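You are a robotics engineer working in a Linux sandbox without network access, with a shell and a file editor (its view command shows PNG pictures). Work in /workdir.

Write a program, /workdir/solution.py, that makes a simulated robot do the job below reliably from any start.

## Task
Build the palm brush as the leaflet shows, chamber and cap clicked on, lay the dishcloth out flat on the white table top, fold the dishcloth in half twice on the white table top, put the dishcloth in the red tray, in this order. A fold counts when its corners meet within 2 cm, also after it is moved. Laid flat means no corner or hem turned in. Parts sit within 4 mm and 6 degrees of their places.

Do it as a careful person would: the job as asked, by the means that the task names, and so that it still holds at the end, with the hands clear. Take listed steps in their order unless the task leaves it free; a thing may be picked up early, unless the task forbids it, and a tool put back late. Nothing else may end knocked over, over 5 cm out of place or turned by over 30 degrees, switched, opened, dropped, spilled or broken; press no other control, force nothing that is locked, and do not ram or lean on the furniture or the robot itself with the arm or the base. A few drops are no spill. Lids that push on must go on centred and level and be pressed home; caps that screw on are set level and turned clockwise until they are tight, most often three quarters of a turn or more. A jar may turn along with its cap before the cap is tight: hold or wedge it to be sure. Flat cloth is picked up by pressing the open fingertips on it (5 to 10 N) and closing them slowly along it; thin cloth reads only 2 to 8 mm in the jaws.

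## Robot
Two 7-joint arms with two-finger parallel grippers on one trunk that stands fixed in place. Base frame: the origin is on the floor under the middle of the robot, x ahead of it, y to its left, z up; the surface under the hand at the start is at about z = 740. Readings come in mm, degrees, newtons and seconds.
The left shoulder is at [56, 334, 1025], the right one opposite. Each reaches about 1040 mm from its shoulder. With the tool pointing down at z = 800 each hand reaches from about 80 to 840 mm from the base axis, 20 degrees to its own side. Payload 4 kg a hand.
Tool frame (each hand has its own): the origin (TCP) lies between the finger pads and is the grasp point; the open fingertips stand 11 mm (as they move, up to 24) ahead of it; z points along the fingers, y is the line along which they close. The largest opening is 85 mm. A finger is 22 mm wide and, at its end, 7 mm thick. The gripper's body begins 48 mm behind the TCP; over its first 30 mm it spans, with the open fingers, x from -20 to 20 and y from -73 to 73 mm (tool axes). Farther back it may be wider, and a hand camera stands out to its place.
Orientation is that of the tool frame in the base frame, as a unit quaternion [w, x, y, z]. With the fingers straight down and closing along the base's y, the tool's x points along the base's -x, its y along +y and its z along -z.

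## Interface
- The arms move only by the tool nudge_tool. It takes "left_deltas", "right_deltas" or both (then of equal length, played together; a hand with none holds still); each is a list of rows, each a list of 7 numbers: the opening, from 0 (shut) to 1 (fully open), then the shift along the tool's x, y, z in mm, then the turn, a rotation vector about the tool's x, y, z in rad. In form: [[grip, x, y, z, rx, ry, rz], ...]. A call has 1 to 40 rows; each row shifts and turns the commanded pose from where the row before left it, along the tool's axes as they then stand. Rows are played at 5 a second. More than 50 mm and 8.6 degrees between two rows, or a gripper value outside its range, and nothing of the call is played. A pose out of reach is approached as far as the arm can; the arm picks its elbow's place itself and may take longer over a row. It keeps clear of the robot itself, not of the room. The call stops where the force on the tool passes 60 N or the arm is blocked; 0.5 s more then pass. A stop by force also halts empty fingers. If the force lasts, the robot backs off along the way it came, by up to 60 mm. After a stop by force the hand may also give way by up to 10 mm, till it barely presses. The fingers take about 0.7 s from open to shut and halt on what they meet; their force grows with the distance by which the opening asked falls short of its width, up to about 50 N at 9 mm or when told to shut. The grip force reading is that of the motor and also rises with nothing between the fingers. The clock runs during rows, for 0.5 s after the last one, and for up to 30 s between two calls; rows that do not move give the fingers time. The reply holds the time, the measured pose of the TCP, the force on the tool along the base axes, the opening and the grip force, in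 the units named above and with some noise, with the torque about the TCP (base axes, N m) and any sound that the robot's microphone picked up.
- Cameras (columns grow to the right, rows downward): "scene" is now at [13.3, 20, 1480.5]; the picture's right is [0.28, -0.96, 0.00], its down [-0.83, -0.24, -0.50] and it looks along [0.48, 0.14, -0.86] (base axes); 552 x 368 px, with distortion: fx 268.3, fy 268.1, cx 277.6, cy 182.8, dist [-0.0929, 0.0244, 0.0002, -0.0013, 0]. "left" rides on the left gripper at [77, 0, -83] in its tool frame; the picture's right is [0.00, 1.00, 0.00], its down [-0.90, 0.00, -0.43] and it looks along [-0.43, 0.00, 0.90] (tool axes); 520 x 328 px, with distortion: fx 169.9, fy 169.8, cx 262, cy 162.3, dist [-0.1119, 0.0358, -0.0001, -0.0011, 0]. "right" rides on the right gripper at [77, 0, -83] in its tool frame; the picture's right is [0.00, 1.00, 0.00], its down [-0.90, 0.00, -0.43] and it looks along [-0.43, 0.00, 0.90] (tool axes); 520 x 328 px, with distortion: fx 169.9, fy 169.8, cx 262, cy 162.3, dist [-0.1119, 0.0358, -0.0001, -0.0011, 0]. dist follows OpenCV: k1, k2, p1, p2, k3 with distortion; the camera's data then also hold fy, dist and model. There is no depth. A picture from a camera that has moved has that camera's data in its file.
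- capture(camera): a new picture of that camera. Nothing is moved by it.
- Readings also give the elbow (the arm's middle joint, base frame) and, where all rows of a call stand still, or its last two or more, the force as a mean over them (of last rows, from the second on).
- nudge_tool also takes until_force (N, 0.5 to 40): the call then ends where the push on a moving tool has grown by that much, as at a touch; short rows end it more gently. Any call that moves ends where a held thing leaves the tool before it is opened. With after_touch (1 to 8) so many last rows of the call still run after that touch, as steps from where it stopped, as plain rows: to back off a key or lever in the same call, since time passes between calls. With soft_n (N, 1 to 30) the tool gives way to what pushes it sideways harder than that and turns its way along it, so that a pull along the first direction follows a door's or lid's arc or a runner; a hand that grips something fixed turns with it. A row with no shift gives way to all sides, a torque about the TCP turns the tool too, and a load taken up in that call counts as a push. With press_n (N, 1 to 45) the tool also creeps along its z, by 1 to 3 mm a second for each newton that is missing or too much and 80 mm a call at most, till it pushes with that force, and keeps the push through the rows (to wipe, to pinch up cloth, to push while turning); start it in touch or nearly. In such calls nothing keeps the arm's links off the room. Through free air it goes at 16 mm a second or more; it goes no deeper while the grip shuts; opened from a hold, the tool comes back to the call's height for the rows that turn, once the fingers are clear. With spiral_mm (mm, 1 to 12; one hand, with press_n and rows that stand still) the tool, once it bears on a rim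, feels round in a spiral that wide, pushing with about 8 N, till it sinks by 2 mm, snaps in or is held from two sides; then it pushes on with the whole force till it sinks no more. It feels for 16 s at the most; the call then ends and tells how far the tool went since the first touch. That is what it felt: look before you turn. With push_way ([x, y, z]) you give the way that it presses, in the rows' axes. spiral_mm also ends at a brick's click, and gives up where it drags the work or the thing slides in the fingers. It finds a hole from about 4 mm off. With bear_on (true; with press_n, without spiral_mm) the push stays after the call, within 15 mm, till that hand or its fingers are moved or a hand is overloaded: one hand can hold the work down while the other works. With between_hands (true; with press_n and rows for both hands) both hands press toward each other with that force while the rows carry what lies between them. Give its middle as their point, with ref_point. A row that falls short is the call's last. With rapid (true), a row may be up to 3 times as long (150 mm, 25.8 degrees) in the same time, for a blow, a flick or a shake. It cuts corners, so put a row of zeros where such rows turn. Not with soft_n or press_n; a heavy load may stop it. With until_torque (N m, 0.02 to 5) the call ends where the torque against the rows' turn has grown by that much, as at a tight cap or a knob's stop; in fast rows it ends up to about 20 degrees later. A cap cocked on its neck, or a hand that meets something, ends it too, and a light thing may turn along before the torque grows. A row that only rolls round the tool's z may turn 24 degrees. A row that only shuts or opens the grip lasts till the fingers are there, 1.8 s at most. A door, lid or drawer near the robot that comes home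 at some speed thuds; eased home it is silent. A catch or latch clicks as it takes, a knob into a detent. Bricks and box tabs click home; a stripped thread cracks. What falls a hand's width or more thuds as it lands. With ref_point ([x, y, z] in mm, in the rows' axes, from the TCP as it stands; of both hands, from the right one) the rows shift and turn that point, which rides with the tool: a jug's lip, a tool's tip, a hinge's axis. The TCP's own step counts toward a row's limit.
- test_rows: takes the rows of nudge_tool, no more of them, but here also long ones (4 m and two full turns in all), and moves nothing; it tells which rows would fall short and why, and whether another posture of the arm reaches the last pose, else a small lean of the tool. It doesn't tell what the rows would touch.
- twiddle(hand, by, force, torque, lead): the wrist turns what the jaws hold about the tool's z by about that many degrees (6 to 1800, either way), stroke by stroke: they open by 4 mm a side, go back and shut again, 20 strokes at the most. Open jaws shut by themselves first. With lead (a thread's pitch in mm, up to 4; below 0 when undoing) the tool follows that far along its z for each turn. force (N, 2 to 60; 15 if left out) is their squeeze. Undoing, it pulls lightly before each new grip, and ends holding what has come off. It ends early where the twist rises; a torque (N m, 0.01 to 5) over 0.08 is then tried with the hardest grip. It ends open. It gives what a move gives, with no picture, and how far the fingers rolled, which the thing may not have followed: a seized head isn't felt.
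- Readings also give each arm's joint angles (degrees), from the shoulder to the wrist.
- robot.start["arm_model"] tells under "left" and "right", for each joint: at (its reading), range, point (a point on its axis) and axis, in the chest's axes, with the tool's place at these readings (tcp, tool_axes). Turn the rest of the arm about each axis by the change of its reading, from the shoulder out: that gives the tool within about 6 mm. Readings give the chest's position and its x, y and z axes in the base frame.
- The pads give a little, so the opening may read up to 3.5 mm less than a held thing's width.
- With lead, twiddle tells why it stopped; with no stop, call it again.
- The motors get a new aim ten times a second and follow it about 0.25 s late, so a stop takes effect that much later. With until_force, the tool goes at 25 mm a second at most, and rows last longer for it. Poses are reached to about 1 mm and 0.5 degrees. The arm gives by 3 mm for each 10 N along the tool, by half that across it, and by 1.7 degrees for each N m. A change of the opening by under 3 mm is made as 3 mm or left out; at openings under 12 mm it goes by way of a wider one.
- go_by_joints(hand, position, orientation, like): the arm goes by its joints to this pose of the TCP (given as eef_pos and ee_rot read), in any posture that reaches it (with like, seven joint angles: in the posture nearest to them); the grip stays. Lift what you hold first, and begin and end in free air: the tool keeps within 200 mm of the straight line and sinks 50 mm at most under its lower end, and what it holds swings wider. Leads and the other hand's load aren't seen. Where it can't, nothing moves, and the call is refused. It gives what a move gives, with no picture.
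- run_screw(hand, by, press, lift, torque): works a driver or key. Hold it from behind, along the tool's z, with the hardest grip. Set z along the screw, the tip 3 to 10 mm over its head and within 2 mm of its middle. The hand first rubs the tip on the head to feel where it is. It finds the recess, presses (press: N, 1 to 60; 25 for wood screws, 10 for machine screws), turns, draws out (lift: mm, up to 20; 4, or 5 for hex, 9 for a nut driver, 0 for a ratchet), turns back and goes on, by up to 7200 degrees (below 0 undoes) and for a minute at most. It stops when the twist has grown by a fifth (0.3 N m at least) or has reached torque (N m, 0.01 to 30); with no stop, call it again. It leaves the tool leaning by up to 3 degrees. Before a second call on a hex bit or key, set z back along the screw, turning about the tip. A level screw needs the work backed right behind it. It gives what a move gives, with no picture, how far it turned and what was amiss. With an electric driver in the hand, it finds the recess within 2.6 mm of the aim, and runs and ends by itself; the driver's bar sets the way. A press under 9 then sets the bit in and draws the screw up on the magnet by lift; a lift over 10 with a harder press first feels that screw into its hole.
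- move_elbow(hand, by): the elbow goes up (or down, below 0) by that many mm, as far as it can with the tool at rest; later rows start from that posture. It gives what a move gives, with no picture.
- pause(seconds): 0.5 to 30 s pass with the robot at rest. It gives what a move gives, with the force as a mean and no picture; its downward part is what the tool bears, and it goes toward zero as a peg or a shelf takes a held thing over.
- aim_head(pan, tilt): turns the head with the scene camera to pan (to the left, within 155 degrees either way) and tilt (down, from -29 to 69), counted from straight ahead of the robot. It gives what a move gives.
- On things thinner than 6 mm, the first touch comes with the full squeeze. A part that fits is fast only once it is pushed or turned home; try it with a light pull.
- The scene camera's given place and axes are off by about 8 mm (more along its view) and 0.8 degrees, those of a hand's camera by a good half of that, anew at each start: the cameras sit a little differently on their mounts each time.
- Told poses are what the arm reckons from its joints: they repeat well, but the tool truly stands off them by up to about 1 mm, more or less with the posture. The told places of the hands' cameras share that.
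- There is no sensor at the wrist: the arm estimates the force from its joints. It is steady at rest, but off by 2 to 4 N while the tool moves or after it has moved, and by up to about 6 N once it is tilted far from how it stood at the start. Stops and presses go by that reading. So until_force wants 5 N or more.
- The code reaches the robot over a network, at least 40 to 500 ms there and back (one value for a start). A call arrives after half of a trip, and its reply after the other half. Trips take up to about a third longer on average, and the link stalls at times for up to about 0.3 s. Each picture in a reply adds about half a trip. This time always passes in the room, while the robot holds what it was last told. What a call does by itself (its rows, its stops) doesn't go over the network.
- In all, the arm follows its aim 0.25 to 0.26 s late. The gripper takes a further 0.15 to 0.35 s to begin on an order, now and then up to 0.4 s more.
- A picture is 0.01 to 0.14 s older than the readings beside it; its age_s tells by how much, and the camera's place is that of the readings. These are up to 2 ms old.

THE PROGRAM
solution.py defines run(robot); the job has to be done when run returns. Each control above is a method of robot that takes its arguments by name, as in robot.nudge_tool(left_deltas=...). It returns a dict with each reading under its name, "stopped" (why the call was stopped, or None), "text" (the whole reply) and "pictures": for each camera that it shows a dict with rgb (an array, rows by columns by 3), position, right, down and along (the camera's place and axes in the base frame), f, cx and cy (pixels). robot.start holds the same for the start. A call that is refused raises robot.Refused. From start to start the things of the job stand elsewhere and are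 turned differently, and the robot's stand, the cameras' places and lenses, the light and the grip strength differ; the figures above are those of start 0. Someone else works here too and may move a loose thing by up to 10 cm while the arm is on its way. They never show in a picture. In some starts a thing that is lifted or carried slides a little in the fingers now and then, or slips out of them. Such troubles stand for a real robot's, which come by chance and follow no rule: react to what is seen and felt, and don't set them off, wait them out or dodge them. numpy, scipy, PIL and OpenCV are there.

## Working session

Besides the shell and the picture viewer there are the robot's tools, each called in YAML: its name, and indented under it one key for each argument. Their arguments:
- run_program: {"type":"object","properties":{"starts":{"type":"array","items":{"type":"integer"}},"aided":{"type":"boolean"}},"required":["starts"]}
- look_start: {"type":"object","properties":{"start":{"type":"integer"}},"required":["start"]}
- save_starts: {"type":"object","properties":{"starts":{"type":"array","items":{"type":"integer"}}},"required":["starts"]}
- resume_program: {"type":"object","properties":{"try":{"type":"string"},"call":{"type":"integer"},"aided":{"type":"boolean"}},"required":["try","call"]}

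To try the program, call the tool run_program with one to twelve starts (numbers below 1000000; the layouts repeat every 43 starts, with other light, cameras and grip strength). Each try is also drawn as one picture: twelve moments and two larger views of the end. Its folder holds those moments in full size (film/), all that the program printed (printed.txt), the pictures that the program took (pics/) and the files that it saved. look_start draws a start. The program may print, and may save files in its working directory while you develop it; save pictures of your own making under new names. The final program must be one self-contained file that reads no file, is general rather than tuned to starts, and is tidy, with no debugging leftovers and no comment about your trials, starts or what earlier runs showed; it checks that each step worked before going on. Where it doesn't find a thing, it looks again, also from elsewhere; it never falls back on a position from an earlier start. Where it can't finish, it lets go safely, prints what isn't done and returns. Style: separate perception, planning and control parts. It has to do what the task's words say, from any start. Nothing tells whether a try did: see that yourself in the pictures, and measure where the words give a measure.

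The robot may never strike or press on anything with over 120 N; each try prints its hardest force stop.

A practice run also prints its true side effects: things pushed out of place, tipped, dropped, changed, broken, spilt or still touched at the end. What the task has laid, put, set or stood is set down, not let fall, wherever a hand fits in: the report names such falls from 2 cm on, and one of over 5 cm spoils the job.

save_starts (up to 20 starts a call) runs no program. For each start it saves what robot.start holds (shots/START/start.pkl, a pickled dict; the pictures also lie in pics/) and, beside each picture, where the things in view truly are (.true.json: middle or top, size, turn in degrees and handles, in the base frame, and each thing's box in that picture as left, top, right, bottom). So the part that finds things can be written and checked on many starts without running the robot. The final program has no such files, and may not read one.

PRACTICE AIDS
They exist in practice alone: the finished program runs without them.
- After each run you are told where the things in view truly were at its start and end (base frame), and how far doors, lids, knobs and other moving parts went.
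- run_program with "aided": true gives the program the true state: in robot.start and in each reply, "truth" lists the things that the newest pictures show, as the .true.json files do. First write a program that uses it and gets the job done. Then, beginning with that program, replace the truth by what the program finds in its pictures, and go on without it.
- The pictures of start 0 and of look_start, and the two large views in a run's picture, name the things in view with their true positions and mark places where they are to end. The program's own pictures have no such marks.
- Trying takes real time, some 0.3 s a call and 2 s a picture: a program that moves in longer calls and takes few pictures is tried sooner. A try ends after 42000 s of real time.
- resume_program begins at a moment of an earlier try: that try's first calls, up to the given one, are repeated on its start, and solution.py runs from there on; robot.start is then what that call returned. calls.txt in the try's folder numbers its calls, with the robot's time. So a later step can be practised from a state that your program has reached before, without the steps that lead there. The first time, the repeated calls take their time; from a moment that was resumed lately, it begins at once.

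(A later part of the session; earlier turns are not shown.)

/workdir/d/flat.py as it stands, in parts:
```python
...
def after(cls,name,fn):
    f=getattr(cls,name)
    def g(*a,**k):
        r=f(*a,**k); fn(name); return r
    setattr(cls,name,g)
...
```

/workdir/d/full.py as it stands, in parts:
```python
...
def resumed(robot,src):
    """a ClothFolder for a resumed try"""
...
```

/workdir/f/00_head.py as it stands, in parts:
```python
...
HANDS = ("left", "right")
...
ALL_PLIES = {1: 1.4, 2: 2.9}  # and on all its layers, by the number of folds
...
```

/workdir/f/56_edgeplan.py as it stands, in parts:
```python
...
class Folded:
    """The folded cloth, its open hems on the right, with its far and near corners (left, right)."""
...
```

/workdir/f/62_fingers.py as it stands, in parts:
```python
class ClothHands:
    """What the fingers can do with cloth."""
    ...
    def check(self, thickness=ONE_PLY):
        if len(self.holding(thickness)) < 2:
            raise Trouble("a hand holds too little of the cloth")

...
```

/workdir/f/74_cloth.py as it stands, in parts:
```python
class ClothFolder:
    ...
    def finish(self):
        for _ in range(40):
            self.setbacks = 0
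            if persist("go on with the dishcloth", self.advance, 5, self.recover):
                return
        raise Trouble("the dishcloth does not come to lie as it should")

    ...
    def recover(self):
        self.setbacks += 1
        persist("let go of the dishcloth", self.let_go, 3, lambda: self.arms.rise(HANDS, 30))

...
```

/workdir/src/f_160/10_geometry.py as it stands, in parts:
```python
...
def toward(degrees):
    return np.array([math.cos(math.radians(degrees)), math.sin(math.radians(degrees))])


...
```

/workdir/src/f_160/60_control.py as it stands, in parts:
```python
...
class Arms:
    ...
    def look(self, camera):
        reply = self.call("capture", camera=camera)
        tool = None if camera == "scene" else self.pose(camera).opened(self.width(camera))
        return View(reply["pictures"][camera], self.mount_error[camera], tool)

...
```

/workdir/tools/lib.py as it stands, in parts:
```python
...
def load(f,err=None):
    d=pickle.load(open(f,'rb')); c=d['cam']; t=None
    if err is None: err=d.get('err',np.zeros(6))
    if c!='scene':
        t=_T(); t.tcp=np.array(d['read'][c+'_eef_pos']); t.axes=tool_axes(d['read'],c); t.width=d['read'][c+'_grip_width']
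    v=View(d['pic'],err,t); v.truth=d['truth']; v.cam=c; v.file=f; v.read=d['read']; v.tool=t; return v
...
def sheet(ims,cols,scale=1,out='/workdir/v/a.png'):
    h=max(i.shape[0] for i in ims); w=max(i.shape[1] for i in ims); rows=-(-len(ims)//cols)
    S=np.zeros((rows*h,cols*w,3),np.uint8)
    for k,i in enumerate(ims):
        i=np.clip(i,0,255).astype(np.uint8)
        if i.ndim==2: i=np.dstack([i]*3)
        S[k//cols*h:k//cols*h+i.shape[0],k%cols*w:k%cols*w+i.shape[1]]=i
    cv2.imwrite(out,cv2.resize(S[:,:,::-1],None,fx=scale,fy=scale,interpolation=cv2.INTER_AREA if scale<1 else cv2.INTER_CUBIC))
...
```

```bash
cd /workdir; sed -n 1,75p f/60_control.py; cat > d/gr.py <<'P'
def run(robot):
    F=resumed(robot,160); F.folds,F.turns,F.smoothed=2,2,True; F.lengths=np.array([154.,157.]); DEV['max']=32
    A=F.arms; A.asked_width={h:0 for h in HANDS}; A.look('scene'); rel('carried'); log(str(cc()))
    try: F.hands.check(ALL_PLIES[2]); log('check passed'); return
    except Trouble as t: log(str(t)); F.recover()
    try: F.finish()
    except Done: pass
P
./mk cloth full stat tl ck gr
```

```text
# ======================================================================================
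# Control
# ======================================================================================

class Arms:
    """Moves the two hands along straight lines and keeps the latest readings."""

    def __init__(self, robot):
        self.robot = robot
        self.reading = dict(robot.start)
        self.asked_width = {hand: min(self.width(hand), FULL_OPEN) for hand in HANDS}
        self.mount_error = {camera: np.zeros(6) for camera in (*HANDS, "scene")}
        self.calls = self.snaps = 0

    def call(self, control, **arguments):
        try:
            reply = getattr(self.robot, control)(**arguments)
        except self.robot.Refused as refusal:
            raise Trouble(f"the robot refused: {refusal}") from refusal
        self.reading.update(reply)
        self.calls += 1
        self.snaps += sum(line.startswith("heard") and ("snap" in line or "click" in line)
                          for line in reply["text"].splitlines())
        return reply

    # Readings

    def width(self, hand):
        return self.reading[hand + "_grip_width"]

    def squeeze(self, hand):
        return self.reading[hand + "_grasp_force"]

    def force(self, hand):
        return np.array(self.reading[hand + "_wrist_force"], float)

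    def joints(self, hand):
        return np.array(self.reading[hand + "_joint angles"], float)

    def pose(self, hand):
        axes = tool_axes(self.reading, hand)
        lean = unit(-axes[:2, 2]) * math.degrees(math.acos(min(1.0, -axes[2, 2])))
        upright = turning([*left_of(lean), 0]).T @ axes
        tcp, yaw = np.array(self.reading[hand + "_eef_pos"], float), heading(upright[:2, 1]) - 90
        missing = 180 - self.joints(hand)[[4, 6]].sum() - wrist_turn(hand, tcp, yaw)
        return Pose(tcp, yaw + SIDE[hand] * 360 * round(missing / 360), lean, self.asked_width[hand])

    def look(self, camera):
        reply = self.call("capture", camera=camera)
        tool = None if camera == "scene" else self.pose(camera).opened(self.width(camera))
        return View(reply["pictures"][camera], self.mount_error[camera], tool)

    # Moves

    @staticmethod
    def _row(before, after):
        shift = before.axes.T @ (after.tcp - before.tcp)
        turn = Rotation.from_matrix(before.axes.T @ after.axes).as_rotvec()
        return [float(x) for x in (np.clip(after.width / FULL_OPEN, 0, 1), *shift, *turn)]

    def _steps(self, way, step, turn):
        """Cut a way, a list of {hand: pose}, into the poses of single rows."""
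        now = {hand: self.pose(hand) for hand in HANDS if any(hand in stop for stop in way)}
        steps = [now]
        for stop in way:
            goal = {**now, **stop}
            count = 1
            for hand in now:
                a, b = now[hand], goal[hand]
                angle = math.hypot(b.yaw - a.yaw, norm(b.lean - a.lean))
                count = max(count, math.ceil(norm(b.tcp - a.tcp) / step), math.ceil(angle / turn))
            steps += [{hand: now[hand].blend(goal[hand], (i + 1) / count) for hand in now}
                      for i in range(count)]
            now = goal
        return steps
```

resume_program:
  try: "160_start1021"
  call: 311
  aided: true

```text
start 1021: the program ran to its end; ended at 615 s after 2 calls; force stops 0; side effects: dish cloth is still touched; picture: runs/165_start1021/film.png
truly, at the start (base frame, mm): drip dish middle [617.0, 73.0, 756.0], turned 9.0 degrees; drain grid middle [570.0, 192.0, 748.0], turned -81.0 degrees; bristle head middle [654.0, 310.0, 758.0], turned 176.0 degrees; soap chamber middle [686.0, 416.0, 759.0], turned -136.0 degrees; push cap middle [766.0, 151.0, 750.0], turned 159.0 degrees; dishcloth middle [622.0, -170.0, 760.0], its own corners [[603.0, -132.0, 741.0], [578.0, -220.0, 741.0], [694.0, -279.0, 741.0], [724.0, -73.0, 745.0]], 29% lying open; white table top top [660.0, 250.0, 740.0], turned 90.0 degrees; set tray top [395.0, 193.0, 744.0], turned -81.0 degrees; rose soap middle [420.0, 415.0, 749.0], turned -95.0 degrees; sandal soap middle [505.0, 415.0, 749.0], turned -81.0 degrees; sampler box right side middle [472.0, 514.0, 741.0], turned to -0.0 degrees (shut 90.0, open 0.0); sampler box right front ear middle [382.0, 514.0, 741.0], turned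 to -0.0 degrees (shut 90.0, open 0.0); red tray middle [395.0, 193.0, 754.0], turned -81.0 degrees; sampler box right back ear middle [561.0, 514.0, 741.0], turned to 0.0 degrees (shut 90.0, open 0.0); sampler box right lid wing middle [648.0, 525.0, 741.0], turned to 0.0 degrees (shut 90.0, open 0.0); sampler box middle [472.0, 620.0, 741.0], turned -90.0 degrees
truly, at the end (base frame, mm): drip dish middle [618.0, 73.0, 756.0], turned 9.0 degrees; bristle head middle [616.0, 73.0, 782.0], turned -103.0 degrees; soap chamber middle [616.0, 73.0, 812.0], turned 114.0 degrees; push cap middle [616.0, 73.0, 835.0], turned 63.0 degrees; dishcloth middle [219.0, 159.0, 879.0], its own corners [[215.0, 217.0, 952.0], [222.0, 235.0, 939.0], [215.0, 239.0, 940.0], [214.0, 227.0, 950.0]], 6% lying open; white table top top [660.0, 250.0, 740.0], turned 90.0 degrees; set tray top [395.0, 193.0, 744.0], turned -81.0 degrees; red tray middle [395.0, 193.0, 754.0], turned -81.0 degrees; rose soap middle [420.0, 415.0, 749.0], turned -95.0 degrees; sampler box right front ear middle [382.0, 514.0, 741.0], turned to -0.0 degrees (shut 90.0, open 0.0); sandal soap middle [505.0, 415.0, 749.0], turned -81.0 degrees; sampler box right side middle [472.0, 514.0, 741.0], turned to -0.0 degrees (shut 90.0, open 0.0)
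truly, parts that move: sampler box right side turns from 90 (shut) to 0 (open) degrees: -0 at the start, -0 to -0 on the way, -0 at the end; sampler box right front ear turns from 90 (shut) to 0 (open) degrees: -0 at the start, -0 to -0 on the way, -0 at the end; sampler box right back ear turns from 90 (shut) to 0 (open) degrees: 0 at the start, 0 to 0 on the way, 0 at the end; sampler box right lid wing turns from 90 (shut) to 0 (open) degrees: 0 at the start, 0 to 0 on the way, 0 at the end
```

```bash
cd /workdir; grep -v 'by joints' runs/165_start1021/log.txt | cut -c1-170; ./mk
```

```text
614 c2 v2   carried | l c0 [1, 6, 7] w3.3 f30 l50 | r w3.3 f44 l51
614 c2 v2 [[215. 217. 952.]
 [222. 235. 939.]
 [215. 239. 940.]
 [214. 227. 950.]]
614 c2 v2   held 2.9 w3.3 w3.3
614 c2 v2 check passed
```

```bash
cd /workdir; python - <<'P'
import sys; sys.path.insert(0,'tools')
from lib import *
R=lambda f:cv2.imread(f)[:,:,::-1]
z=lambda im:cv2.resize(np.ascontiguousarray(im[40:250,180:370]),None,fx=2.2,fy=2.2,interpolation=cv2.INTER_CUBIC)
sheet([z(R('runs/160_start1021/pics/356_left.png')),z(load('runs/165_start1021/v001_left.pkl').rgb),z(R('runs/160_start1021/pics/357_right.png')*1.8)],3)
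P
ls runs/160_start1021/film; cat runs/160_start1021/pics/356_left.json; ls runs/165_start1021/pics; cat runs/165_start1021/pics/*left.json
```

```text
00_0s.png
01_30s.png
02_53s.png
03_95s.png
04_133s.png
05_179s.png
06_238s.png
07_319s.png
08_422s.png
09_522s.png
10_615s.png
11_685s.png
{"position": [206.9, 344.7, 957.7], "right": [0.9746, 0.074, -0.2115], "down": [0.2236, -0.2563, 0.9404], "along": [0.0154, -0.9638, -0.2663], "f": 169.9, "cx": 262.0, "cy": 162.3, "fy": 169.8, "dist": [-0.1119, 0.0358, -0.0001, -0.0011, 0], "model": "radial", "age_s": 0.026}359_left.json
359_left.png
360_scene.json
360_scene.png
{"position": [207.8, 342.2, 956.6], "right": [0.975, 0.0709, -0.2105], "down": [0.2216, -0.2473, 0.9433], "along": [0.0148, -0.9664, -0.2569], "f": 169.9, "cx": 262.0, "cy": 162.3, "fy": 169.8, "dist": [-0.1119, 0.0358, -0.0001, -0.0011, 0], "model": "radial", "age_s": 0.047}
```

View /workdir/v/a.png

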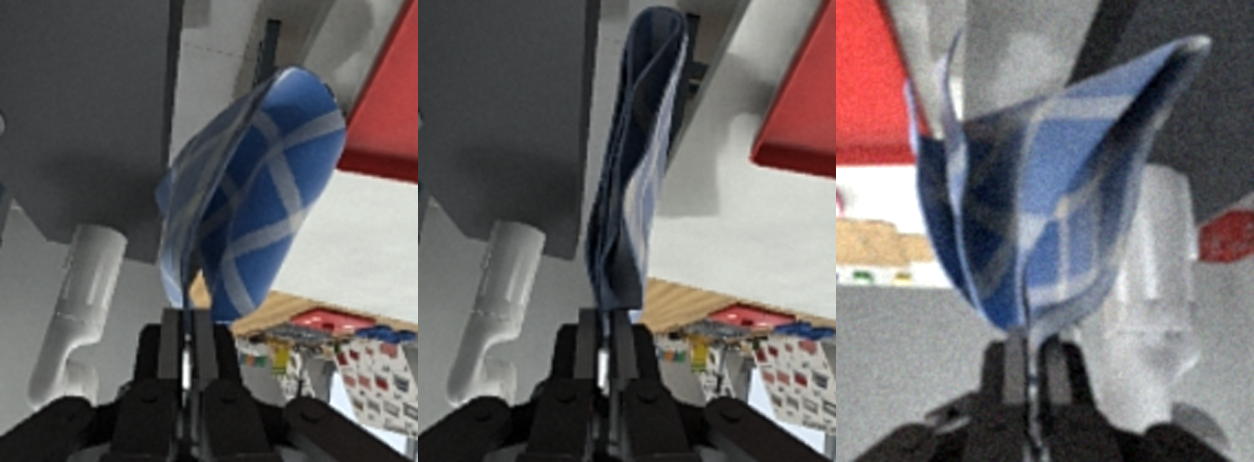

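```bash
cd /workdir
cat > d/gq.py <<'P'
_hd=Folded.hold; _tk=ClothHands.take_by_faces
def _hold(s):
    h=_hd(s)
    return h if DEV.get('once') else replace(h,middle=h.middle+toward(h.line)*8,span=h.span+16)
Folded.hold=_hold
def _tk2(s,f,th): return _tk(s,f,th if DEV.get('once') else .7)
ClothHands.take_by_faces=_tk2
after(ClothFolder,'recover',lambda n: DEV.update(once=1))
def run(robot):
    F=resumed(robot,160); F.folds,F.turns,F.smoothed=2,2,True; F.lengths=np.array([154.,157.]); DEV['max']=32
    try: F.finish()
    except Done: pass
P
./mk cloth full stat tl ck gq
```

```text
(no output)
```

resume_program:
  try: "160_start1021"
  call: 299
  aided: true

```text
start 1021: the program ran to its end; ended at 1207 s after 270 calls; force stops 0; side effects: none; picture: runs/166_start1021/film.png
truly, at the start (base frame, mm): drip dish middle [617.0, 73.0, 756.0], turned 9.0 degrees; drain grid middle [570.0, 192.0, 748.0], turned -81.0 degrees; bristle head middle [654.0, 310.0, 758.0], turned 176.0 degrees; soap chamber middle [686.0, 416.0, 759.0], turned -136.0 degrees; push cap middle [766.0, 151.0, 750.0], turned 159.0 degrees; dishcloth middle [622.0, -170.0, 760.0], its own corners [[603.0, -132.0, 741.0], [578.0, -220.0, 741.0], [694.0, -279.0, 741.0], [724.0, -73.0, 745.0]], 29% lying open; white table top top [660.0, 250.0, 740.0], turned 90.0 degrees; set tray top [395.0, 193.0, 744.0], turned -81.0 degrees; rose soap middle [420.0, 415.0, 749.0], turned -95.0 degrees; sandal soap middle [505.0, 415.0, 749.0], turned -81.0 degrees; sampler box right side middle [472.0, 514.0, 741.0], turned to -0.0 degrees (shut 90.0, open 0.0); sampler box right front ear middle [382.0, 514.0, 741.0], turned to -0.0 degrees (shut 90.0, open 0.0);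 red tray middle [395.0, 193.0, 754.0], turned -81.0 degrees; sampler box right back ear middle [561.0, 514.0, 741.0], turned to 0.0 degrees (shut 90.0, open 0.0); sampler box right lid wing middle [648.0, 525.0, 741.0], turned to 0.0 degrees (shut 90.0, open 0.0); sampler box middle [472.0, 620.0, 741.0], turned -90.0 degrees
truly, at the end (base frame, mm): drip dish middle [618.0, 73.0, 756.0], turned 9.0 degrees; bristle head middle [616.0, 73.0, 782.0], turned -103.0 degrees; soap chamber middle [616.0, 73.0, 812.0], turned 114.0 degrees; push cap middle [616.0, 73.0, 835.0], turned 63.0 degrees; dishcloth middle [394.0, 190.0, 748.0], its own corners [[453.0, 271.0, 749.0], [454.0, 272.0, 745.0], [453.0, 264.0, 754.0], [456.0, 268.0, 749.0]], 26% lying open; white table top top [660.0, 250.0, 740.0], turned 90.0 degrees; set tray top [395.0, 193.0, 744.0], turned -81.0 degrees; rose soap middle [420.0, 415.0, 749.0], turned -95.0 degrees; red tray middle [395.0, 193.0, 754.0], turned -81.0 degrees; sandal soap middle [505.0, 415.0, 749.0], turned -81.0 degrees; sampler box right front ear middle [382.0, 514.0, 741.0], turned to -0.0 degrees (shut 90.0, open 0.0); sampler box right side middle [472.0, 514.0, 741.0], turned to -0.0 degrees (shut 90.0, open 0.0); sampler box right back ear middle [561.0, 514.0, 741.0], turned to 0.0 degrees (shut 90.0, open 0.0); sampler box front wall middle [383.0, 620.0, 741.0], turned to -0.0 degrees (shut 90.0, open 0.0); sampler box wall top middle [355.0, 620.0, 741.0], turned to -0.0 degrees (shut 90.0, open 0.0); sampler box inner wall middle [328.0, 620.0, 741.0], turned to -0.0 degrees (shut 90.0, open 0.0)
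truly, parts that move: sampler box right side turns from 90 (shut) to 0 (open) degrees: -0 at the start, -0 to -0 on the way, -0 at the end; sampler box right front ear turns from 90 (shut) to 0 (open) degrees: -0 at the start, -0 to -0 on the way, -0 at the end; sampler box right back ear turns from 90 (shut) to 0 (open) degrees: 0 at the start, 0 to 0 on the way, 0 at the end; sampler box right lid wing turns from 90 (shut) to 0 (open) degrees: 0 at the start, 0 to 0 on the way, 0 at the end; sampler box lid turns from 90 (shut) to 0 (open) degrees: -0 at the start, -0 to -0 on the way, -0 at the end; sampler box lid flap turns from 90 (shut) to 0 (open) degrees: 0 at the start, 0 to 0 on the way, 0 at the end; sampler box front wall turns from 90 (shut) to 0 (open) degrees: -0 at the start, -0 to -0 on the way, -0 at the end; sampler box inner wall turns from 90 (shut) to 0 (open) degrees: -0 at the start, -0 to -0 on the way, -0 at the end
```

```bash
cd /workdir; grep -v 'by joints' runs/166_start1021/log.txt | cut -c1-150 | head -60; ./mk
```

```text
593 c4 v3 SEEN 0.28 top 18 SPREAD 20 c0(0,0,z0) c2(10,15,z3) c3(-1,2,z3) c1(12,12,z10) | a0.23 [146,131,161,135] [4,3,1,2] put_in_tray
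605 c12 v6   faces w1.9 f27 w4.4 f28 like 0.85 over [22. 20.] bite 27 pulled [0. 0.]
610 c13 v6   held 2.9 w1.5 w3.7
610 c13 v6 go on with the dishcloth: a hand holds too little of the cloth
646 c25 v8 SEEN 0.17 top 45 SPREAD 68 c0(0,0,z1) c2(-61,16,z1) c3(-10,5,z1) c1(-67,10,z2) | a0.17 [87,94,115,152] [1,5,4,3] spread
646 c25 v8    draw c2 d6 [-25 162] c0 d74 [-136  -45] True
662 c32 v10 SEEN 0.3 top 39 gaps [-11,18,0] [-8,-32,0] | a0.28 [217,131,147,103] [1,16,1,2] spread
662 c32 v10    draw c1 d13 [-25  12] c0 d81 [-26   9] True
675 c39 v12 SEEN 0.31 top 39 gaps [-14,22,0] [-8,-33,0] | a0.29 [198,109,198,120] [1,4,2,0] spread
675 c39 v12    take c1 d5 deep c0 d98 deep way 1
694 c44 v12   held w2.2 f44 w3.0 f44 like 0.00
716 c54 v14 SEEN 0.46 top 35 gaps [-49,11,-9] [165,-82,0] | a0.46 [148,196,306,175] [2,7,27,25] spread
716 c54 v14    draw c1 d13 [169   9] c2 d16 [  25 -180] True
733 c62 v16 SEEN 0.43 top 26 sides [82,255,228,192] z [2,10,3,1] | a0.42 [50,280,185,286] [7,7,24,2] spread
733 c62 v16    draw c1 d30 [25 61] c2 d17 [30  0] True
749 c72 v20 SEEN 0.5 top 25 sides [87,262,281,174] z [6,19,1,1] | a0.49 [268,105,185,220] [1,0,0,9] spread
749 c72 v20    take c1 d14 deep c2 d34 deep way -1
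749 c72 v20    take c1 d14 deep c3 d49 deep way 1
764 c77 v20   held w1.5 f44 w8.5 f23 like 0.00
790 c91 v22 SEEN 0.6 top 25 sides [90,270,283,230] z [3,11,7,1] | a0.61 [245,276,78,249] [22,2,1,2] spread
790 c91 v22    draw c2 d9 [ 25 175] c3 d50 [173  45] True
805 c98 v24 SEEN 0.6 top 25 sides [106,267,287,249] z [5,11,3,4] | a0.60 [260,269,139,193] [24,0,2,2] spread
805 c98 v24    draw c2 d10 [25 -4] c3 d69 [ 37 -74] True
818 c105 v26 SEEN 0.62 top 25 sides [126,270,288,260] z [5,11,3,13] | a0.62 [287,270,103,265] [41,3,2,0] spread
818 c105 v26    take c2 d3 shal c3 d61 deep way -1
818 c105 v26    take c2 d3 shal c3 d20 deep way -1
818 c105 v26    take c2 d3 shal c3 d62 deep way -1
832 c110 v26   held w1.5 f44 w8.1 f36 like 0.00
856 c121 v28 SEEN 0.65 top 28 gaps [57,-47,4] [262,124,8] | a0.65 [232,320,249,130] [5,8,23,1] spread
856 c121 v28    take c2 d10 shal c1 d3 deep way 1
870 c126 v28   held w1.5 f44 w1.9 f44 like 0.00
896 c139 v30 SEEN 0.95 top 23 sides [268,282,282,271] z [7,1,13,23] | a0.96 [280,292,297,294] [12,1,7,7] smooth
924 c152 v32 SEEN 0.97 top 11 sides [280,288,287,288] z [5,1,6,11] | a0.97 [293,296,295,291] [11,2,6,4] square
924 c152 v32   diag seen 10 true 7
924 c152 v32    draw c3 d43 [6 6] c1 d47 [-6 -6] True
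935 c159 v34 SEEN 0.96 top 14 sides [282,290,284,286] z [5,1,7,14] | a0.96 [295,296,294,292] [9,2,5,6] fold_once
964 c166 v36   held w2.2 f44 w2.2 f44 like 0.97
989 c175 v38 SEEN 0.5 top 15 gaps [-3,-1,-11] [-3,-4,14] | a0.49 [145,295,148,302] [5,2,3,9] fold_again
989 c175 v38   slide [[1, -35], [0, -17]] over [-45. -61.]
1003 c182 v40 SEEN 0.5 top 14 gaps [-3,-1,-9] [-4,-4,13] | a0.50 [145,302,147,299] [4,2,4,8] fold_again
1003 c182 v40   slide [[-73, 0], [-79, 0]] over [-52. -60.]
1019 c189 v42 SEEN 0.51 top 15 gaps [-1,-1,-10] [-5,-4,14] | a0.47 [146,281,147,278] [3,2,1,0] fold_again
1035 c199 v45   faces w2.2 f44 w1.9 f44 like 0.96 over [19. 20.] bite 19 pulled [0. 0.]
1039 c200 v45   held 1.4 w2.2 w2.2
1039 c201 v46   shift seen [6 3] true [3. 0.]
1071 c214 v48 SEEN 0.26 top 13 SPREAD 12 c2(0,0,z1) c0(-2,-10,z6) c3(1,-4,z6) c1(0,-6,z11) | a0.25 [151,152,148,147] [3,5,3,1] turn
1090 c221 v50 SEEN 0.25 top 13 SPREAD 11 c2(0,0,z1) c0(-10,2,z5) c3(-4,-2,z5) c1(-6,0,z10) | a0.25 [149,149,147,156] [7,6,3,2] turn
1112 c229 v52 SEEN 0.26 top 13 SPREAD 12 c2(0,0,z1) c0(2,10,z5) c3(-2,4,z5) c1(2,7,z11) | a0.25 [149,149,153,152] [4,2,5,6] put_in_tray
1112 c229 v52   slide [[-110, 0], [-106, 0]] over [-91. -86.]
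1128 c236 v54 SEEN 0.26 top 13 SPREAD 19 c2(0,0,z-8) c3(-5,4,z3) c0(-2,10,z4) c1(-1,7,z10) | a0.22 [148,128,150,129] [5,1,0,1] put_in_tray
1140 c244 v57   faces w4.1 f44 w4.1 f40 like 0.90 over [20. 22.] bite 21 pulled [ -6. -10.]
1145 c245 v57   held 2.9 w3.7 w3.7
1150 c246 v57   held 2.9 w3.7 w3.7
1150 c248 v59   tray n2 err [ 6. -1.] -1
1160 c251 v61   landed S13 0(53,55,40) 3(61,48,37) 2(58,45,34) 1(53,55,39) w3.7 4.1
1187 c261 v63 SEEN 0.26 top 19 SPREAD 16 c1(0,0,z5) c3(2,-4,z9) c0(-1,-1,z10) c2(-2,-12,z15) | a0.24 [142,149,148,146] [4,5,3,4] neaten
1207 c270 v65 SEEN 0.26 top 19 SPREAD 12 c1(0,0,z5) c0(-1,-1,z9) c3(2,-4,z9) c2(-1,-8,z14) | a0.24 [143,151,149,145] [3,3,3,4] None
```

```bash
cd /workdir; ./mk; grep -c 'TRUTH\|DEV\|pickle' solution.py; tail -4 solution.py; rm -rf src/f_167; cp -r f src/f_167; ls runs | grep '^16[6-9]'
```

```text
0
        done = built + (folder.folds if folder else 0)
        report(f"Giving up: {trouble}. Not done: {', '.join(STEPS[done:])}.")
    with suppress(Trouble):
        arms.park()
166_start1021
```

run_program:
  starts: [1022,1023,1024,1025,1026,1027,1028,1029,1030,1031,1032]

```text
start 1022: the program ran to its end; ended at 680 s after 323 calls; force stops 0; side effects: none; picture: runs/167_start1022/film.png
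truly, at the start (base frame, mm): drip dish middle [702.0, 81.0, 756.0], turned -58.0 degrees; drain grid middle [736.0, 177.0, 748.0], turned -92.0 degrees; bristle head middle [591.0, 330.0, 758.0], turned 3.0 degrees; soap chamber middle [639.0, -55.0, 759.0], turned 85.0 degrees; push cap middle [571.0, 166.0, 750.0], turned 173.0 degrees; dishcloth middle [625.0, -253.0, 760.0], its own corners [[594.0, -224.0, 741.0], [579.0, -311.0, 741.0], [694.0, -332.0, 741.0], [718.0, -142.0, 741.0]], 32% lying open; white table top top [660.0, 150.0, 740.0], turned 90.0 degrees; set tray top [407.0, 75.0, 744.0], turned -97.0 degrees; rose soap middle [420.0, 315.0, 749.0], turned -95.0 degrees; red tray middle [407.0, 75.0, 754.0], turned -97.0 degrees; sandal soap middle [505.0, 315.0, 749.0], turned -81.0 degrees; sampler box right front ear middle [382.0, 414.0, 741.0], turned to -0.0 degrees (shut 90.0, open 0.0); sampler box right side middle [472.0, 414.0, 741.0], turned to -0.0 degrees (shut 90.0, open 0.0); sampler box right back ear middle [561.0, 414.0, 741.0], turned to 0.0 degrees (shut 90.0, open 0.0)
truly, at the end (base frame, mm): drip dish middle [703.0, 80.0, 756.0], turned -57.0 degrees; bristle head middle [703.0, 81.0, 782.0], turned -18.0 degrees; soap chamber middle [703.0, 81.0, 812.0], turned 168.0 degrees; push cap middle [703.0, 81.0, 835.0], turned 154.0 degrees; dishcloth middle [426.0, 73.0, 748.0], its own corners [[506.0, 133.0, 748.0], [505.0, 130.0, 745.0], [507.0, 128.0, 746.0], [509.0, 126.0, 747.0]], 26% lying open; white table top top [660.0, 150.0, 740.0], turned 90.0 degrees; set tray top [407.0, 75.0, 744.0], turned -97.0 degrees; sampler box left front ear middle [382.0, 626.0, 741.0], turned to -0.0 degrees (shut 90.0, open 0.0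); sampler box front wall middle [383.0, 520.0, 741.0], turned to -0.0 degrees (shut 90.0, open 0.0); sampler box left side middle [472.0, 626.0, 741.0], turned to -0.0 degrees (shut 90.0, open 0.0); sampler box wall top middle [355.0, 520.0, 741.0], turned to -0.0 degrees (shut 90.0, open 0.0); sampler box inner wall middle [328.0, 520.0, 741.0], turned to -0.0 degrees (shut 90.0, open 0.0); lemon soap middle [380.0, 725.0, 749.0], turned -102.0 degrees; sampler box middle [472.0, 520.0, 741.0], turned -90.0 degrees; neem soap middle [465.0, 725.0, 749.0], turned -88.0 degrees; sampler box left back ear middle [561.0, 626.0, 741.0], turned to 0.0 degrees (shut 90.0, open 0.0)
truly, parts that move: sampler box right front ear turns from 90 (shut) to 0 (open) degrees: -0 at the start, -0 to -0 on the way, -0 at the end; sampler box right side turns from 90 (shut) to 0 (open) degrees: -0 at the start, -0 to -0 on the way, -0 at the end; sampler box right back ear turns from 90 (shut) to 0 (open) degrees: 0 at the start, 0 to 0 on the way, 0 at the end; sampler box left front ear turns from 90 (shut) to 0 (open) degrees: -0 at the start, -0 to -0 on the way, -0 at the end; sampler box front wall turns from 90 (shut) to 0 (open) degrees: -0 at the start, -0 to -0 on the way, -0 at the end; sampler box left side turns from 90 (shut) to 0 (open) degrees: -0 at the start, -0 to -0 on the way, -0 at the end; sampler box wall top turns from 90 (shut) to 0 (open) degrees: -0 at the start, -0 to -0 on the way, -0 at the end; sampler box inner wall turns from 90 (shut) to 0 (open) degrees: -0 at the start, -0 to -0 on the way, -0 at the end
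The drain grid is in place.
The bristle head is in place.
fit the soap chamber: the fingers missed the soap chamber
The soap chamber is in place.
The push cap is in place.
check the brush: the brush stood 2.9 mm off the middle
The job is done.

start 1023: the program ran to its end; ended at 575 s after 308 calls; force stops 0; side effects: none; picture: runs/167_start1023/film.png
truly, at the start (base frame, mm): drip dish middle [546.0, -6.0, 756.0], turned 88.0 degrees; drain grid middle [693.0, 129.0, 748.0], turned 94.0 degrees; bristle head middle [686.0, 250.0, 758.0], turned -152.0 degrees; soap chamber middle [545.0, 94.0, 759.0], turned -131.0 degrees; push cap middle [626.0, 26.0, 750.0], turned 2.0 degrees; dishcloth middle [599.0, -263.0, 756.0], its own corners [[555.0, -245.0, 741.0], [561.0, -331.0, 741.0], [720.0, -361.0, 741.0], [663.0, -131.0, 741.0]], 40% lying open; white table top top [610.0, 150.0, 740.0], turned 90.0 degrees; set tray top [365.0, 42.0, 744.0], turned -74.0 degrees; sandal soap middle [455.0, 315.0, 749.0], turned -81.0 degrees; rose soap middle [370.0, 315.0, 749.0], turned -95.0 degrees; red tray middle [365.0, 42.0, 754.0], turned -74.0 degrees; sampler box right back ear middle [511.0, 414.0, 741.0], turned to 0.0 degrees (shut 90.0, open 0.0); sampler box right side middle [422.0, 414.0, 741.0], turned to -0.0 degrees (shut 90.0, open 0.0); sampler box right lid wing middle [598.0, 425.0, 741.0], turned to 0.0 degrees (shut 90.0, open 0.0); sampler box right front ear middle [332.0, 414.0, 741.0], turned to -0.0 degrees (shut 90.0, open 0.0); sampler box back wall middle [512.0, 520.0, 741.0], turned to -0.0 degrees (shut 90.0, open 0.0)
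truly, at the end (base frame, mm): drip dish middle [548.0, -7.0, 756.0], turned 88.0 degrees; drain grid middle [549.0, -7.0, 756.0], turned -160.0 degrees; bristle head middle [548.0, -7.0, 782.0], turned -74.0 degrees; soap chamber middle [548.0, -7.0, 812.0], turned -139.0 degrees; push cap middle [548.0, -7.0, 835.0], turned 5.0 degrees; dishcloth middle [375.0, 36.0, 748.0], its own corners [[427.0, 121.0, 749.0], [429.0, 117.0, 745.0], [427.0, 119.0, 746.0], [429.0, 120.0, 747.0]], 26% lying open; white table top top [610.0, 150.0, 740.0], turned 90.0 degrees; set tray top [365.0, 42.0, 744.0], turned -74.0 degrees; sampler box left side middle [422.0, 626.0, 741.0], turned to -0.0 degrees (shut 90.0, open 0.0); sampler box left front ear middle [332.0, 626.0, 741.0], turned to -0.0 degrees (shut 90.0, open 0.0); sampler box middle [422.0, 520.0, 741.0], turned -90.0 degrees; sampler box front wall middle [333.0, 520.0, 741.0], turned to -0.0 degrees (shut 90.0, open 0.0); neem soap middle [415.0, 725.0, 749.0], turned -88.0 degrees; sampler box wall top middle [305.0, 520.0, 741.0], turned to -0.0 degrees (shut 90.0, open 0.0); lemon soap middle [330.0, 725.0, 749.0], turned -102.0 degrees; sampler box left back ear middle [511.0, 626.0, 741.0], turned to 0.0 degrees (shut 90.0, open 0.0)
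truly, parts that move: sampler box right back ear turns from 90 (shut) to 0 (open) degrees: 0 at the start, 0 to 0 on the way, 0 at the end; sampler box right side turns from 90 (shut) to 0 (open) degrees: -0 at the start, -0 to -0 on the way, -0 at the end; sampler box right lid wing turns from 90 (shut) to 0 (open) degrees: 0 at the start, 0 to 0 on the way, 0 at the end; sampler box right front ear turns from 90 (shut) to 0 (open) degrees: -0 at the start, -0 to -0 on the way, -0 at the end; sampler box back wall turns from 90 (shut) to 0 (open) degrees: -0 at the start, -0 to -0 on the way, -0 at the end; sampler box left side turns from 90 (shut) to 0 (open) degrees: -0 at the start, -0 to -0 on the way, -0 at the end; sampler box left front ear turns from 90 (shut) to 0 (open) degrees: -0 at the start, -0 to -0 on the way, -0 at the end; sampler box front wall turns from 90 (shut) to 0 (open) degrees: -0 at the start, -0 to -0 on the way, -0 at the end
The drain grid is in place.
The bristle head is in place.
The soap chamber is in place.
The push cap is in place.
check the brush: the brush stood 2.5 mm off the middle
The job is done.

start 1024: the program ran to its end; ended at 662 s after 350 calls; force stops 0; side effects: none; picture: runs/167_start1024/film.png
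truly, at the start (base frame, mm): drip dish middle [672.0, -49.0, 756.0], turned -160.0 degrees; drain grid middle [692.0, 298.0, 748.0], turned -43.0 degrees; bristle head middle [601.0, 72.0, 758.0], turned -9.0 degrees; soap chamber middle [618.0, 199.0, 759.0], turned 11.0 degrees; push cap middle [716.0, 190.0, 750.0], turned -155.0 degrees; dishcloth middle [649.0, -274.0, 756.0], its own corners [[613.0, -258.0, 741.0], [603.0, -341.0, 741.0], [763.0, -385.0, 741.0], [665.0, -139.0, 741.0]], 40% lying open; white table top top [660.0, 150.0, 740.0], turned 90.0 degrees; set tray top [396.0, 39.0, 744.0], turned -100.0 degrees; sandal soap middle [505.0, 315.0, 749.0], turned -81.0 degrees; rose soap middle [420.0, 315.0, 749.0], turned -95.0 degrees; red tray middle [396.0, 39.0, 754.0], turned -100.0 degrees; sampler box right side middle [472.0, 414.0, 741.0], turned to -0.0 degrees (shut 90.0, open 0.0); sampler box right back ear middle [561.0, 414.0, 741.0], turned to 0.0 degrees (shut 90.0, open 0.0); sampler box right front ear middle [382.0, 414.0, 741.0], turned to -0.0 degrees (shut 90.0, open 0.0); sampler box right lid wing middle [648.0, 425.0, 741.0], turned to 0.0 degrees (shut 90.0, open 0.0); sampler box middle [472.0, 520.0, 741.0], turned -90.0 degrees
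truly, at the end (base frame, mm): drip dish middle [672.0, -48.0, 756.0], turned -160.0 degrees; drain grid middle [672.0, -49.0, 756.0], turned 46.0 degrees; bristle head middle [673.0, -50.0, 782.0], turned -22.0 degrees; soap chamber middle [673.0, -50.0, 812.0], turned -8.0 degrees; push cap middle [673.0, -50.0, 835.0], turned -174.0 degrees; dishcloth middle [415.0, 48.0, 748.0], its own corners [[498.0, 101.0, 753.0], [500.0, 101.0, 745.0], [502.0, 100.0, 746.0], [498.0, 100.0, 748.0]], 26% lying open; white table top top [660.0, 150.0, 740.0], turned 90.0 degrees; set tray top [396.0, 39.0, 744.0], turned -100.0 degrees; sampler box left front ear middle [382.0, 626.0, 741.0], turned to -0.0 degrees (shut 90.0, open 0.0); sampler box front wall middle [383.0, 520.0, 741.0], turned to -0.0 degrees (shut 90.0, open 0.0); sampler box left side middle [472.0, 626.0, 741.0], turned to -0.0 degrees (shut 90.0, open 0.0); sampler box wall top middle [355.0, 520.0, 741.0], turned to -0.0 degrees (shut 90.0, open 0.0); sampler box inner wall middle [328.0, 520.0, 741.0], turned to -0.0 degrees (shut 90.0, open 0.0); lemon soap middle [380.0, 725.0, 749.0], turned -102.0 degrees; sampler box middle [472.0, 520.0, 741.0], turned -90.0 degrees; neem soap middle [465.0, 725.0, 749.0], turned -88.0 degrees
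truly, parts that move: sampler box right side turns from 90 (shut) to 0 (open) degrees: -0 at the start, -0 to -0 on the way, -0 at the end; sampler box right back ear turns from 90 (shut) to 0 (open) degrees: 0 at the start, 0 to 0 on the way, 0 at the end; sampler box right front ear turns from 90 (shut) to 0 (open) degrees: -0 at the start, -0 to -0 on the way, -0 at the end; sampler box right lid wing turns from 90 (shut) to 0 (open) degrees: 0 at the start, 0 to 0 on the way, 0 at the end; sampler box left front ear turns from 90 (shut) to 0 (open) degrees: -0 at the start, -0 to -0 on the way, -0 at the end; sampler box front wall turns from 90 (shut) to 0 (open) degrees: -0 at the start, -0 to -0 on the way, -0 at the end; sampler box left side turns from 90 (shut) to 0 (open) degrees: -0 at the start, -0 to -0 on the way, -0 at the end; sampler box wall top turns from 90 (shut) to 0 (open) degrees: -0 at the start, -0 to -0 on the way, -0 at the end
The drain grid is in place.
The bristle head is in place.
The soap chamber is in place.
fit the push cap: the push cap did not go in
fit the push cap: the push cap did not go in
The push cap is in place.
The job is done.

start 1025: the program ran to its end; ended at 683 s after 328 calls; force stops 0; side effects: none; picture: runs/167_start1025/film.png
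truly, at the start (base frame, mm): drip dish middle [550.0, -3.0, 756.0], turned -112.0 degrees; drain grid middle [558.0, 276.0, 748.0], turned 143.0 degrees; bristle head middle [702.0, -67.0, 758.0], turned -53.0 degrees; soap chamber middle [605.0, 177.0, 759.0], turned -60.0 degrees; push cap middle [722.0, 135.0, 750.0], turned -124.0 degrees; dishcloth middle [583.0, -299.0, 758.0], its own corners [[531.0, -246.0, 741.0], [541.0, -351.0, 741.0], [665.0, -371.0, 741.0], [682.0, -178.0, 741.0]], 39% lying open; white table top top [610.0, 150.0, 740.0], turned 90.0 degrees; set tray top [342.0, 11.0, 744.0], turned -92.0 degrees; sandal soap middle [455.0, 315.0, 749.0], turned -81.0 degrees; rose soap middle [370.0, 315.0, 749.0], turned -95.0 degrees; sampler box right back ear middle [511.0, 414.0, 741.0], turned to 0.0 degrees (shut 90.0, open 0.0); sampler box right side middle [422.0, 414.0, 741.0], turned to -0.0 degrees (shut 90.0, open 0.0); red tray middle [342.0, 11.0, 754.0], turned -92.0 degrees; sampler box right lid wing middle [598.0, 425.0, 741.0], turned to 0.0 degrees (shut 90.0, open 0.0); sampler box right front ear middle [332.0, 414.0, 741.0], turned to -0.0 degrees (shut 90.0, open 0.0); sampler box back wall middle [512.0, 520.0, 741.0], turned to -0.0 degrees (shut 90.0, open 0.0)
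truly, at the end (base frame, mm): drip dish middle [551.0, -4.0, 756.0], turned -112.0 degrees; drain grid middle [552.0, -5.0, 756.0], turned 102.0 degrees; bristle head middle [550.0, -4.0, 782.0], turned -128.0 degrees; soap chamber middle [550.0, -4.0, 812.0], turned -80.0 degrees; push cap middle [550.0, -4.0, 835.0], turned -141.0 degrees; dishcloth middle [345.0, -2.0, 748.0], its own corners [[415.0, 66.0, 746.0], [423.0, 48.0, 745.0], [424.0, 51.0, 748.0], [422.0, 64.0, 745.0]], 26% lying open; white table top top [610.0, 150.0, 740.0], turned 90.0 degrees; set tray top [342.0, 11.0, 744.0], turned -92.0 degrees; sampler box left side middle [422.0, 626.0, 741.0], turned to -0.0 degrees (shut 90.0, open 0.0); sampler box left front ear middle [332.0, 626.0, 741.0], turned to -0.0 degrees (shut 90.0, open 0.0); sampler box middle [422.0, 520.0, 741.0], turned -90.0 degrees; sampler box front wall middle [333.0, 520.0, 741.0], turned to -0.0 degrees (shut 90.0, open 0.0); neem soap middle [415.0, 725.0, 749.0], turned -88.0 degrees; sampler box wall top middle [305.0, 520.0, 741.0], turned to -0.0 degrees (shut 90.0, open 0.0); lemon soap middle [330.0, 725.0, 749.0], turned -102.0 degrees; sampler box left back ear middle [511.0, 626.0, 741.0], turned to 0.0 degrees (shut 90.0, open 0.0)
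truly, parts that move: sampler box right back ear turns from 90 (shut) to 0 (open) degrees: 0 at the start, 0 to 0 on the way, 0 at the end; sampler box right side turns from 90 (shut) to 0 (open) degrees: -0 at the start, -0 to -0 on the way, -0 at the end; sampler box right lid wing turns from 90 (shut) to 0 (open) degrees: 0 at the start, 0 to 0 on the way, 0 at the end; sampler box right front ear turns from 90 (shut) to 0 (open) degrees: -0 at the start, -0 to -0 on the way, -0 at the end; sampler box back wall turns from 90 (shut) to 0 (open) degrees: -0 at the start, -0 to -0 on the way, -0 at the end; sampler box left side turns from 90 (shut) to 0 (open) degrees: -0 at the start, -0 to -0 on the way, -0 at the end; sampler box left front ear turns from 90 (shut) to 0 (open) degrees: -0 at the start, -0 to -0 on the way, -0 at the end; sampler box front wall turns from 90 (shut) to 0 (open) degrees: -0 at the start, -0 to -0 on the way, -0 at the end
fit the drain grid: the drain grid did not go in
The drain grid is in place.
The bristle head is in place.
The soap chamber is in place.
The push cap is in place.
check the brush: the brush stood 1.9 mm off the middle
The job is done.

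start 1026: the program ran to its end; ended at 583 s after 282 calls; force stops 0; side effects: none; picture: runs/167_start1026/film.png
truly, at the start (base frame, mm): drip dish middle [638.0, -43.0, 756.0], turned 0.0 degrees; drain grid middle [689.0, 268.0, 748.0], turned 94.0 degrees; bristle head middle [630.0, 131.0, 758.0], turned 149.0 degrees; soap chamber middle [561.0, 266.0, 759.0], turned -68.0 degrees; push cap middle [647.0, 48.0, 750.0], turned -38.0 degrees; dishcloth middle [633.0, -224.0, 758.0], its own corners [[613.0, -194.0, 741.0], [594.0, -275.0, 741.0], [705.0, -326.0, 741.0], [727.0, -123.0, 741.0]], 34% lying open; white table top top [660.0, 200.0, 740.0], turned 90.0 degrees; set tray top [398.0, 61.0, 744.0], turned -99.0 degrees; sandal soap middle [505.0, 365.0, 749.0], turned -81.0 degrees; rose soap middle [420.0, 365.0, 749.0], turned -95.0 degrees; red tray middle [398.0, 61.0, 754.0], turned -99.0 degrees; sampler box right back ear middle [561.0, 464.0, 741.0], turned to 0.0 degrees (shut 90.0, open 0.0); sampler box right side middle [472.0, 464.0, 741.0], turned to -0.0 degrees (shut 90.0, open 0.0); sampler box right lid wing middle [648.0, 475.0, 741.0], turned to 0.0 degrees (shut 90.0, open 0.0); sampler box right front ear middle [382.0, 464.0, 741.0], turned to -0.0 degrees (shut 90.0, open 0.0); sampler box back wall middle [562.0, 570.0, 741.0], turned to -0.0 degrees (shut 90.0, open 0.0)
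truly, at the end (base frame, mm): drip dish middle [638.0, -43.0, 756.0], turned 0.0 degrees; bristle head middle [639.0, -45.0, 782.0], turned 135.0 degrees; soap chamber middle [639.0, -45.0, 812.0], turned -94.0 degrees; push cap middle [639.0, -45.0, 835.0], turned -46.0 degrees; dishcloth middle [398.0, 65.0, 748.0], its own corners [[477.0, 127.0, 750.0], [476.0, 128.0, 745.0], [475.0, 127.0, 747.0], [476.0, 128.0, 748.0]], 26% lying open; white table top top [660.0, 200.0, 740.0], turned 90.0 degrees; set tray top [398.0, 61.0, 744.0], turned -99.0 degrees; sampler box front wall middle [383.0, 570.0, 741.0], turned to -0.0 degrees (shut 90.0, open 0.0); sampler box wall top middle [355.0, 570.0, 741.0], turned to -0.0 degrees (shut 90.0, open 0.0); sampler box inner wall middle [328.0, 570.0, 741.0], turned to -0.0 degrees (shut 90.0, open 0.0); sampler box left front ear middle [382.0, 676.0, 741.0], turned to -0.0 degrees (shut 90.0, open 0.0); sampler box middle [472.0, 570.0, 741.0], turned -90.0 degrees; sampler box left side middle [472.0, 676.0, 741.0], turned to -0.0 degrees (shut 90.0, open 0.0); sampler box right front ear middle [382.0, 464.0, 741.0], turned to -0.0 degrees (shut 90.0, open 0.0); sampler box right side middle [472.0, 464.0, 741.0], turned to -0.0 degrees (shut 90.0, open 0.0); lemon soap middle [380.0, 775.0, 749.0], turned -102.0 degrees
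truly, parts that move: sampler box right back ear turns from 90 (shut) to 0 (open) degrees: 0 at the start, 0 to 0 on the way, 0 at the end; sampler box right side turns from 90 (shut) to 0 (open) degrees: -0 at the start, -0 to -0 on the way, -0 at the end; sampler box right lid wing turns from 90 (shut) to 0 (open) degrees: 0 at the start, 0 to 0 on the way, 0 at the end; sampler box right front ear turns from 90 (shut) to 0 (open) degrees: -0 at the start, -0 to -0 on the way, -0 at the end; sampler box back wall turns from 90 (shut) to 0 (open) degrees: -0 at the start, -0 to -0 on the way, -0 at the end; sampler box front wall turns from 90 (shut) to 0 (open) degrees: -0 at the start, -0 to -0 on the way, -0 at the end; sampler box wall top turns from 90 (shut) to 0 (open) degrees: -0 at the start, -0 to -0 on the way, -0 at the end; sampler box inner wall turns from 90 (shut) to 0 (open) degrees: -0 at the start, -0 to -0 on the way, -0 at the end
The drain grid is in place.
The bristle head is in place.
The soap chamber is in place.
The push cap is in place.
The job is done.

start 1027: the program ran to its end; ended at 702 s after 342 calls; force stops 0; side effects: none; picture: runs/167_start1027/film.png
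truly, at the start (base frame, mm): drip dish middle [653.0, -66.0, 756.0], turned -44.0 degrees; drain grid middle [690.0, 199.0, 748.0], turned -116.0 degrees; bristle head middle [565.0, 40.0, 758.0], turned -108.0 degrees; soap chamber middle [571.0, 149.0, 759.0], turned 125.0 degrees; push cap middle [693.0, 85.0, 750.0], turned -165.0 degrees; dishcloth middle [616.0, -235.0, 760.0], its own corners [[564.0, -203.0, 741.0], [595.0, -302.0, 741.0], [704.0, -284.0, 741.0], [641.0, -103.0, 752.0]], 30% lying open; white table top top [660.0, 150.0, 740.0], turned 90.0 degrees; set tray top [385.0, 43.0, 744.0], turned -91.0 degrees; sandal soap middle [505.0, 315.0, 749.0], turned -81.0 degrees; rose soap middle [420.0, 315.0, 749.0], turned -95.0 degrees; sampler box right side middle [472.0, 414.0, 741.0], turned to -0.0 degrees (shut 90.0, open 0.0); sampler box right back ear middle [561.0, 414.0, 741.0], turned to 0.0 degrees (shut 90.0, open 0.0); sampler box right front ear middle [382.0, 414.0, 741.0], turned to -0.0 degrees (shut 90.0, open 0.0); red tray middle [385.0, 43.0, 754.0], turned -91.0 degrees; sampler box right lid wing middle [648.0, 425.0, 741.0], turned to 0.0 degrees (shut 90.0, open 0.0); sampler box middle [472.0, 520.0, 741.0], turned -90.0 degrees
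truly, at the end (base frame, mm): drip dish middle [653.0, -66.0, 756.0], turned -44.0 degrees; bristle head middle [653.0, -66.0, 782.0], turned -120.0 degrees; soap chamber middle [653.0, -66.0, 812.0], turned 106.0 degrees; push cap middle [653.0, -66.0, 835.0], turned 177.0 degrees; dishcloth middle [398.0, 61.0, 748.0], its own corners [[456.0, 139.0, 749.0], [461.0, 141.0, 745.0], [459.0, 139.0, 747.0], [455.0, 140.0, 748.0]], 26% lying open; white table top top [660.0, 150.0, 740.0], turned 90.0 degrees; set tray top [385.0, 43.0, 744.0], turned -91.0 degrees; sampler box left front ear middle [382.0, 626.0, 741.0], turned to -0.0 degrees (shut 90.0, open 0.0); sampler box front wall middle [383.0, 520.0, 741.0], turned to -0.0 degrees (shut 90.0, open 0.0); sampler box left side middle [472.0, 626.0, 741.0], turned to -0.0 degrees (shut 90.0, open 0.0); sampler box wall top middle [355.0, 520.0, 741.0], turned to -0.0 degrees (shut 90.0, open 0.0); sampler box inner wall middle [327.0, 520.0, 741.0], turned to -0.0 degrees (shut 90.0, open 0.0); lemon soap middle [380.0, 725.0, 749.0], turned -102.0 degrees; sampler box middle [472.0, 520.0, 741.0], turned -90.0 degrees; neem soap middle [465.0, 725.0, 749.0], turned -88.0 degrees; sampler box left back ear middle [561.0, 626.0, 741.0], turned to 0.0 degrees (shut 90.0, open 0.0)
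truly, parts that move: sampler box right side turns from 90 (shut) to 0 (open) degrees: -0 at the start, -0 to -0 on the way, -0 at the end; sampler box right back ear turns from 90 (shut) to 0 (open) degrees: 0 at the start, 0 to 0 on the way, 0 at the end; sampler box right front ear turns from 90 (shut) to 0 (open) degrees: -0 at the start, -0 to -0 on the way, -0 at the end; sampler box right lid wing turns from 90 (shut) to 0 (open) degrees: 0 at the start, 0 to 0 on the way, 0 at the end; sampler box left front ear turns from 90 (shut) to 0 (open) degrees: -0 at the start, -0 to -0 on the way, -0 at the end; sampler box front wall turns from 90 (shut) to 0 (open) degrees: -0 at the start, -0 to -0 on the way, -0 at the end; sampler box left side turns from 90 (shut) to 0 (open) degrees: -0 at the start, -0 to -0 on the way, -0 at the end; sampler box wall top turns from 90 (shut) to 0 (open) degrees: -0 at the start, -0 to -0 on the way, -0 at the end
The drain grid is in place.
The bristle head is in place.
The soap chamber is in place.
fit the push cap: the fingers missed the push cap
The push cap is in place.
dishcloth: a hand missed it
The job is done.

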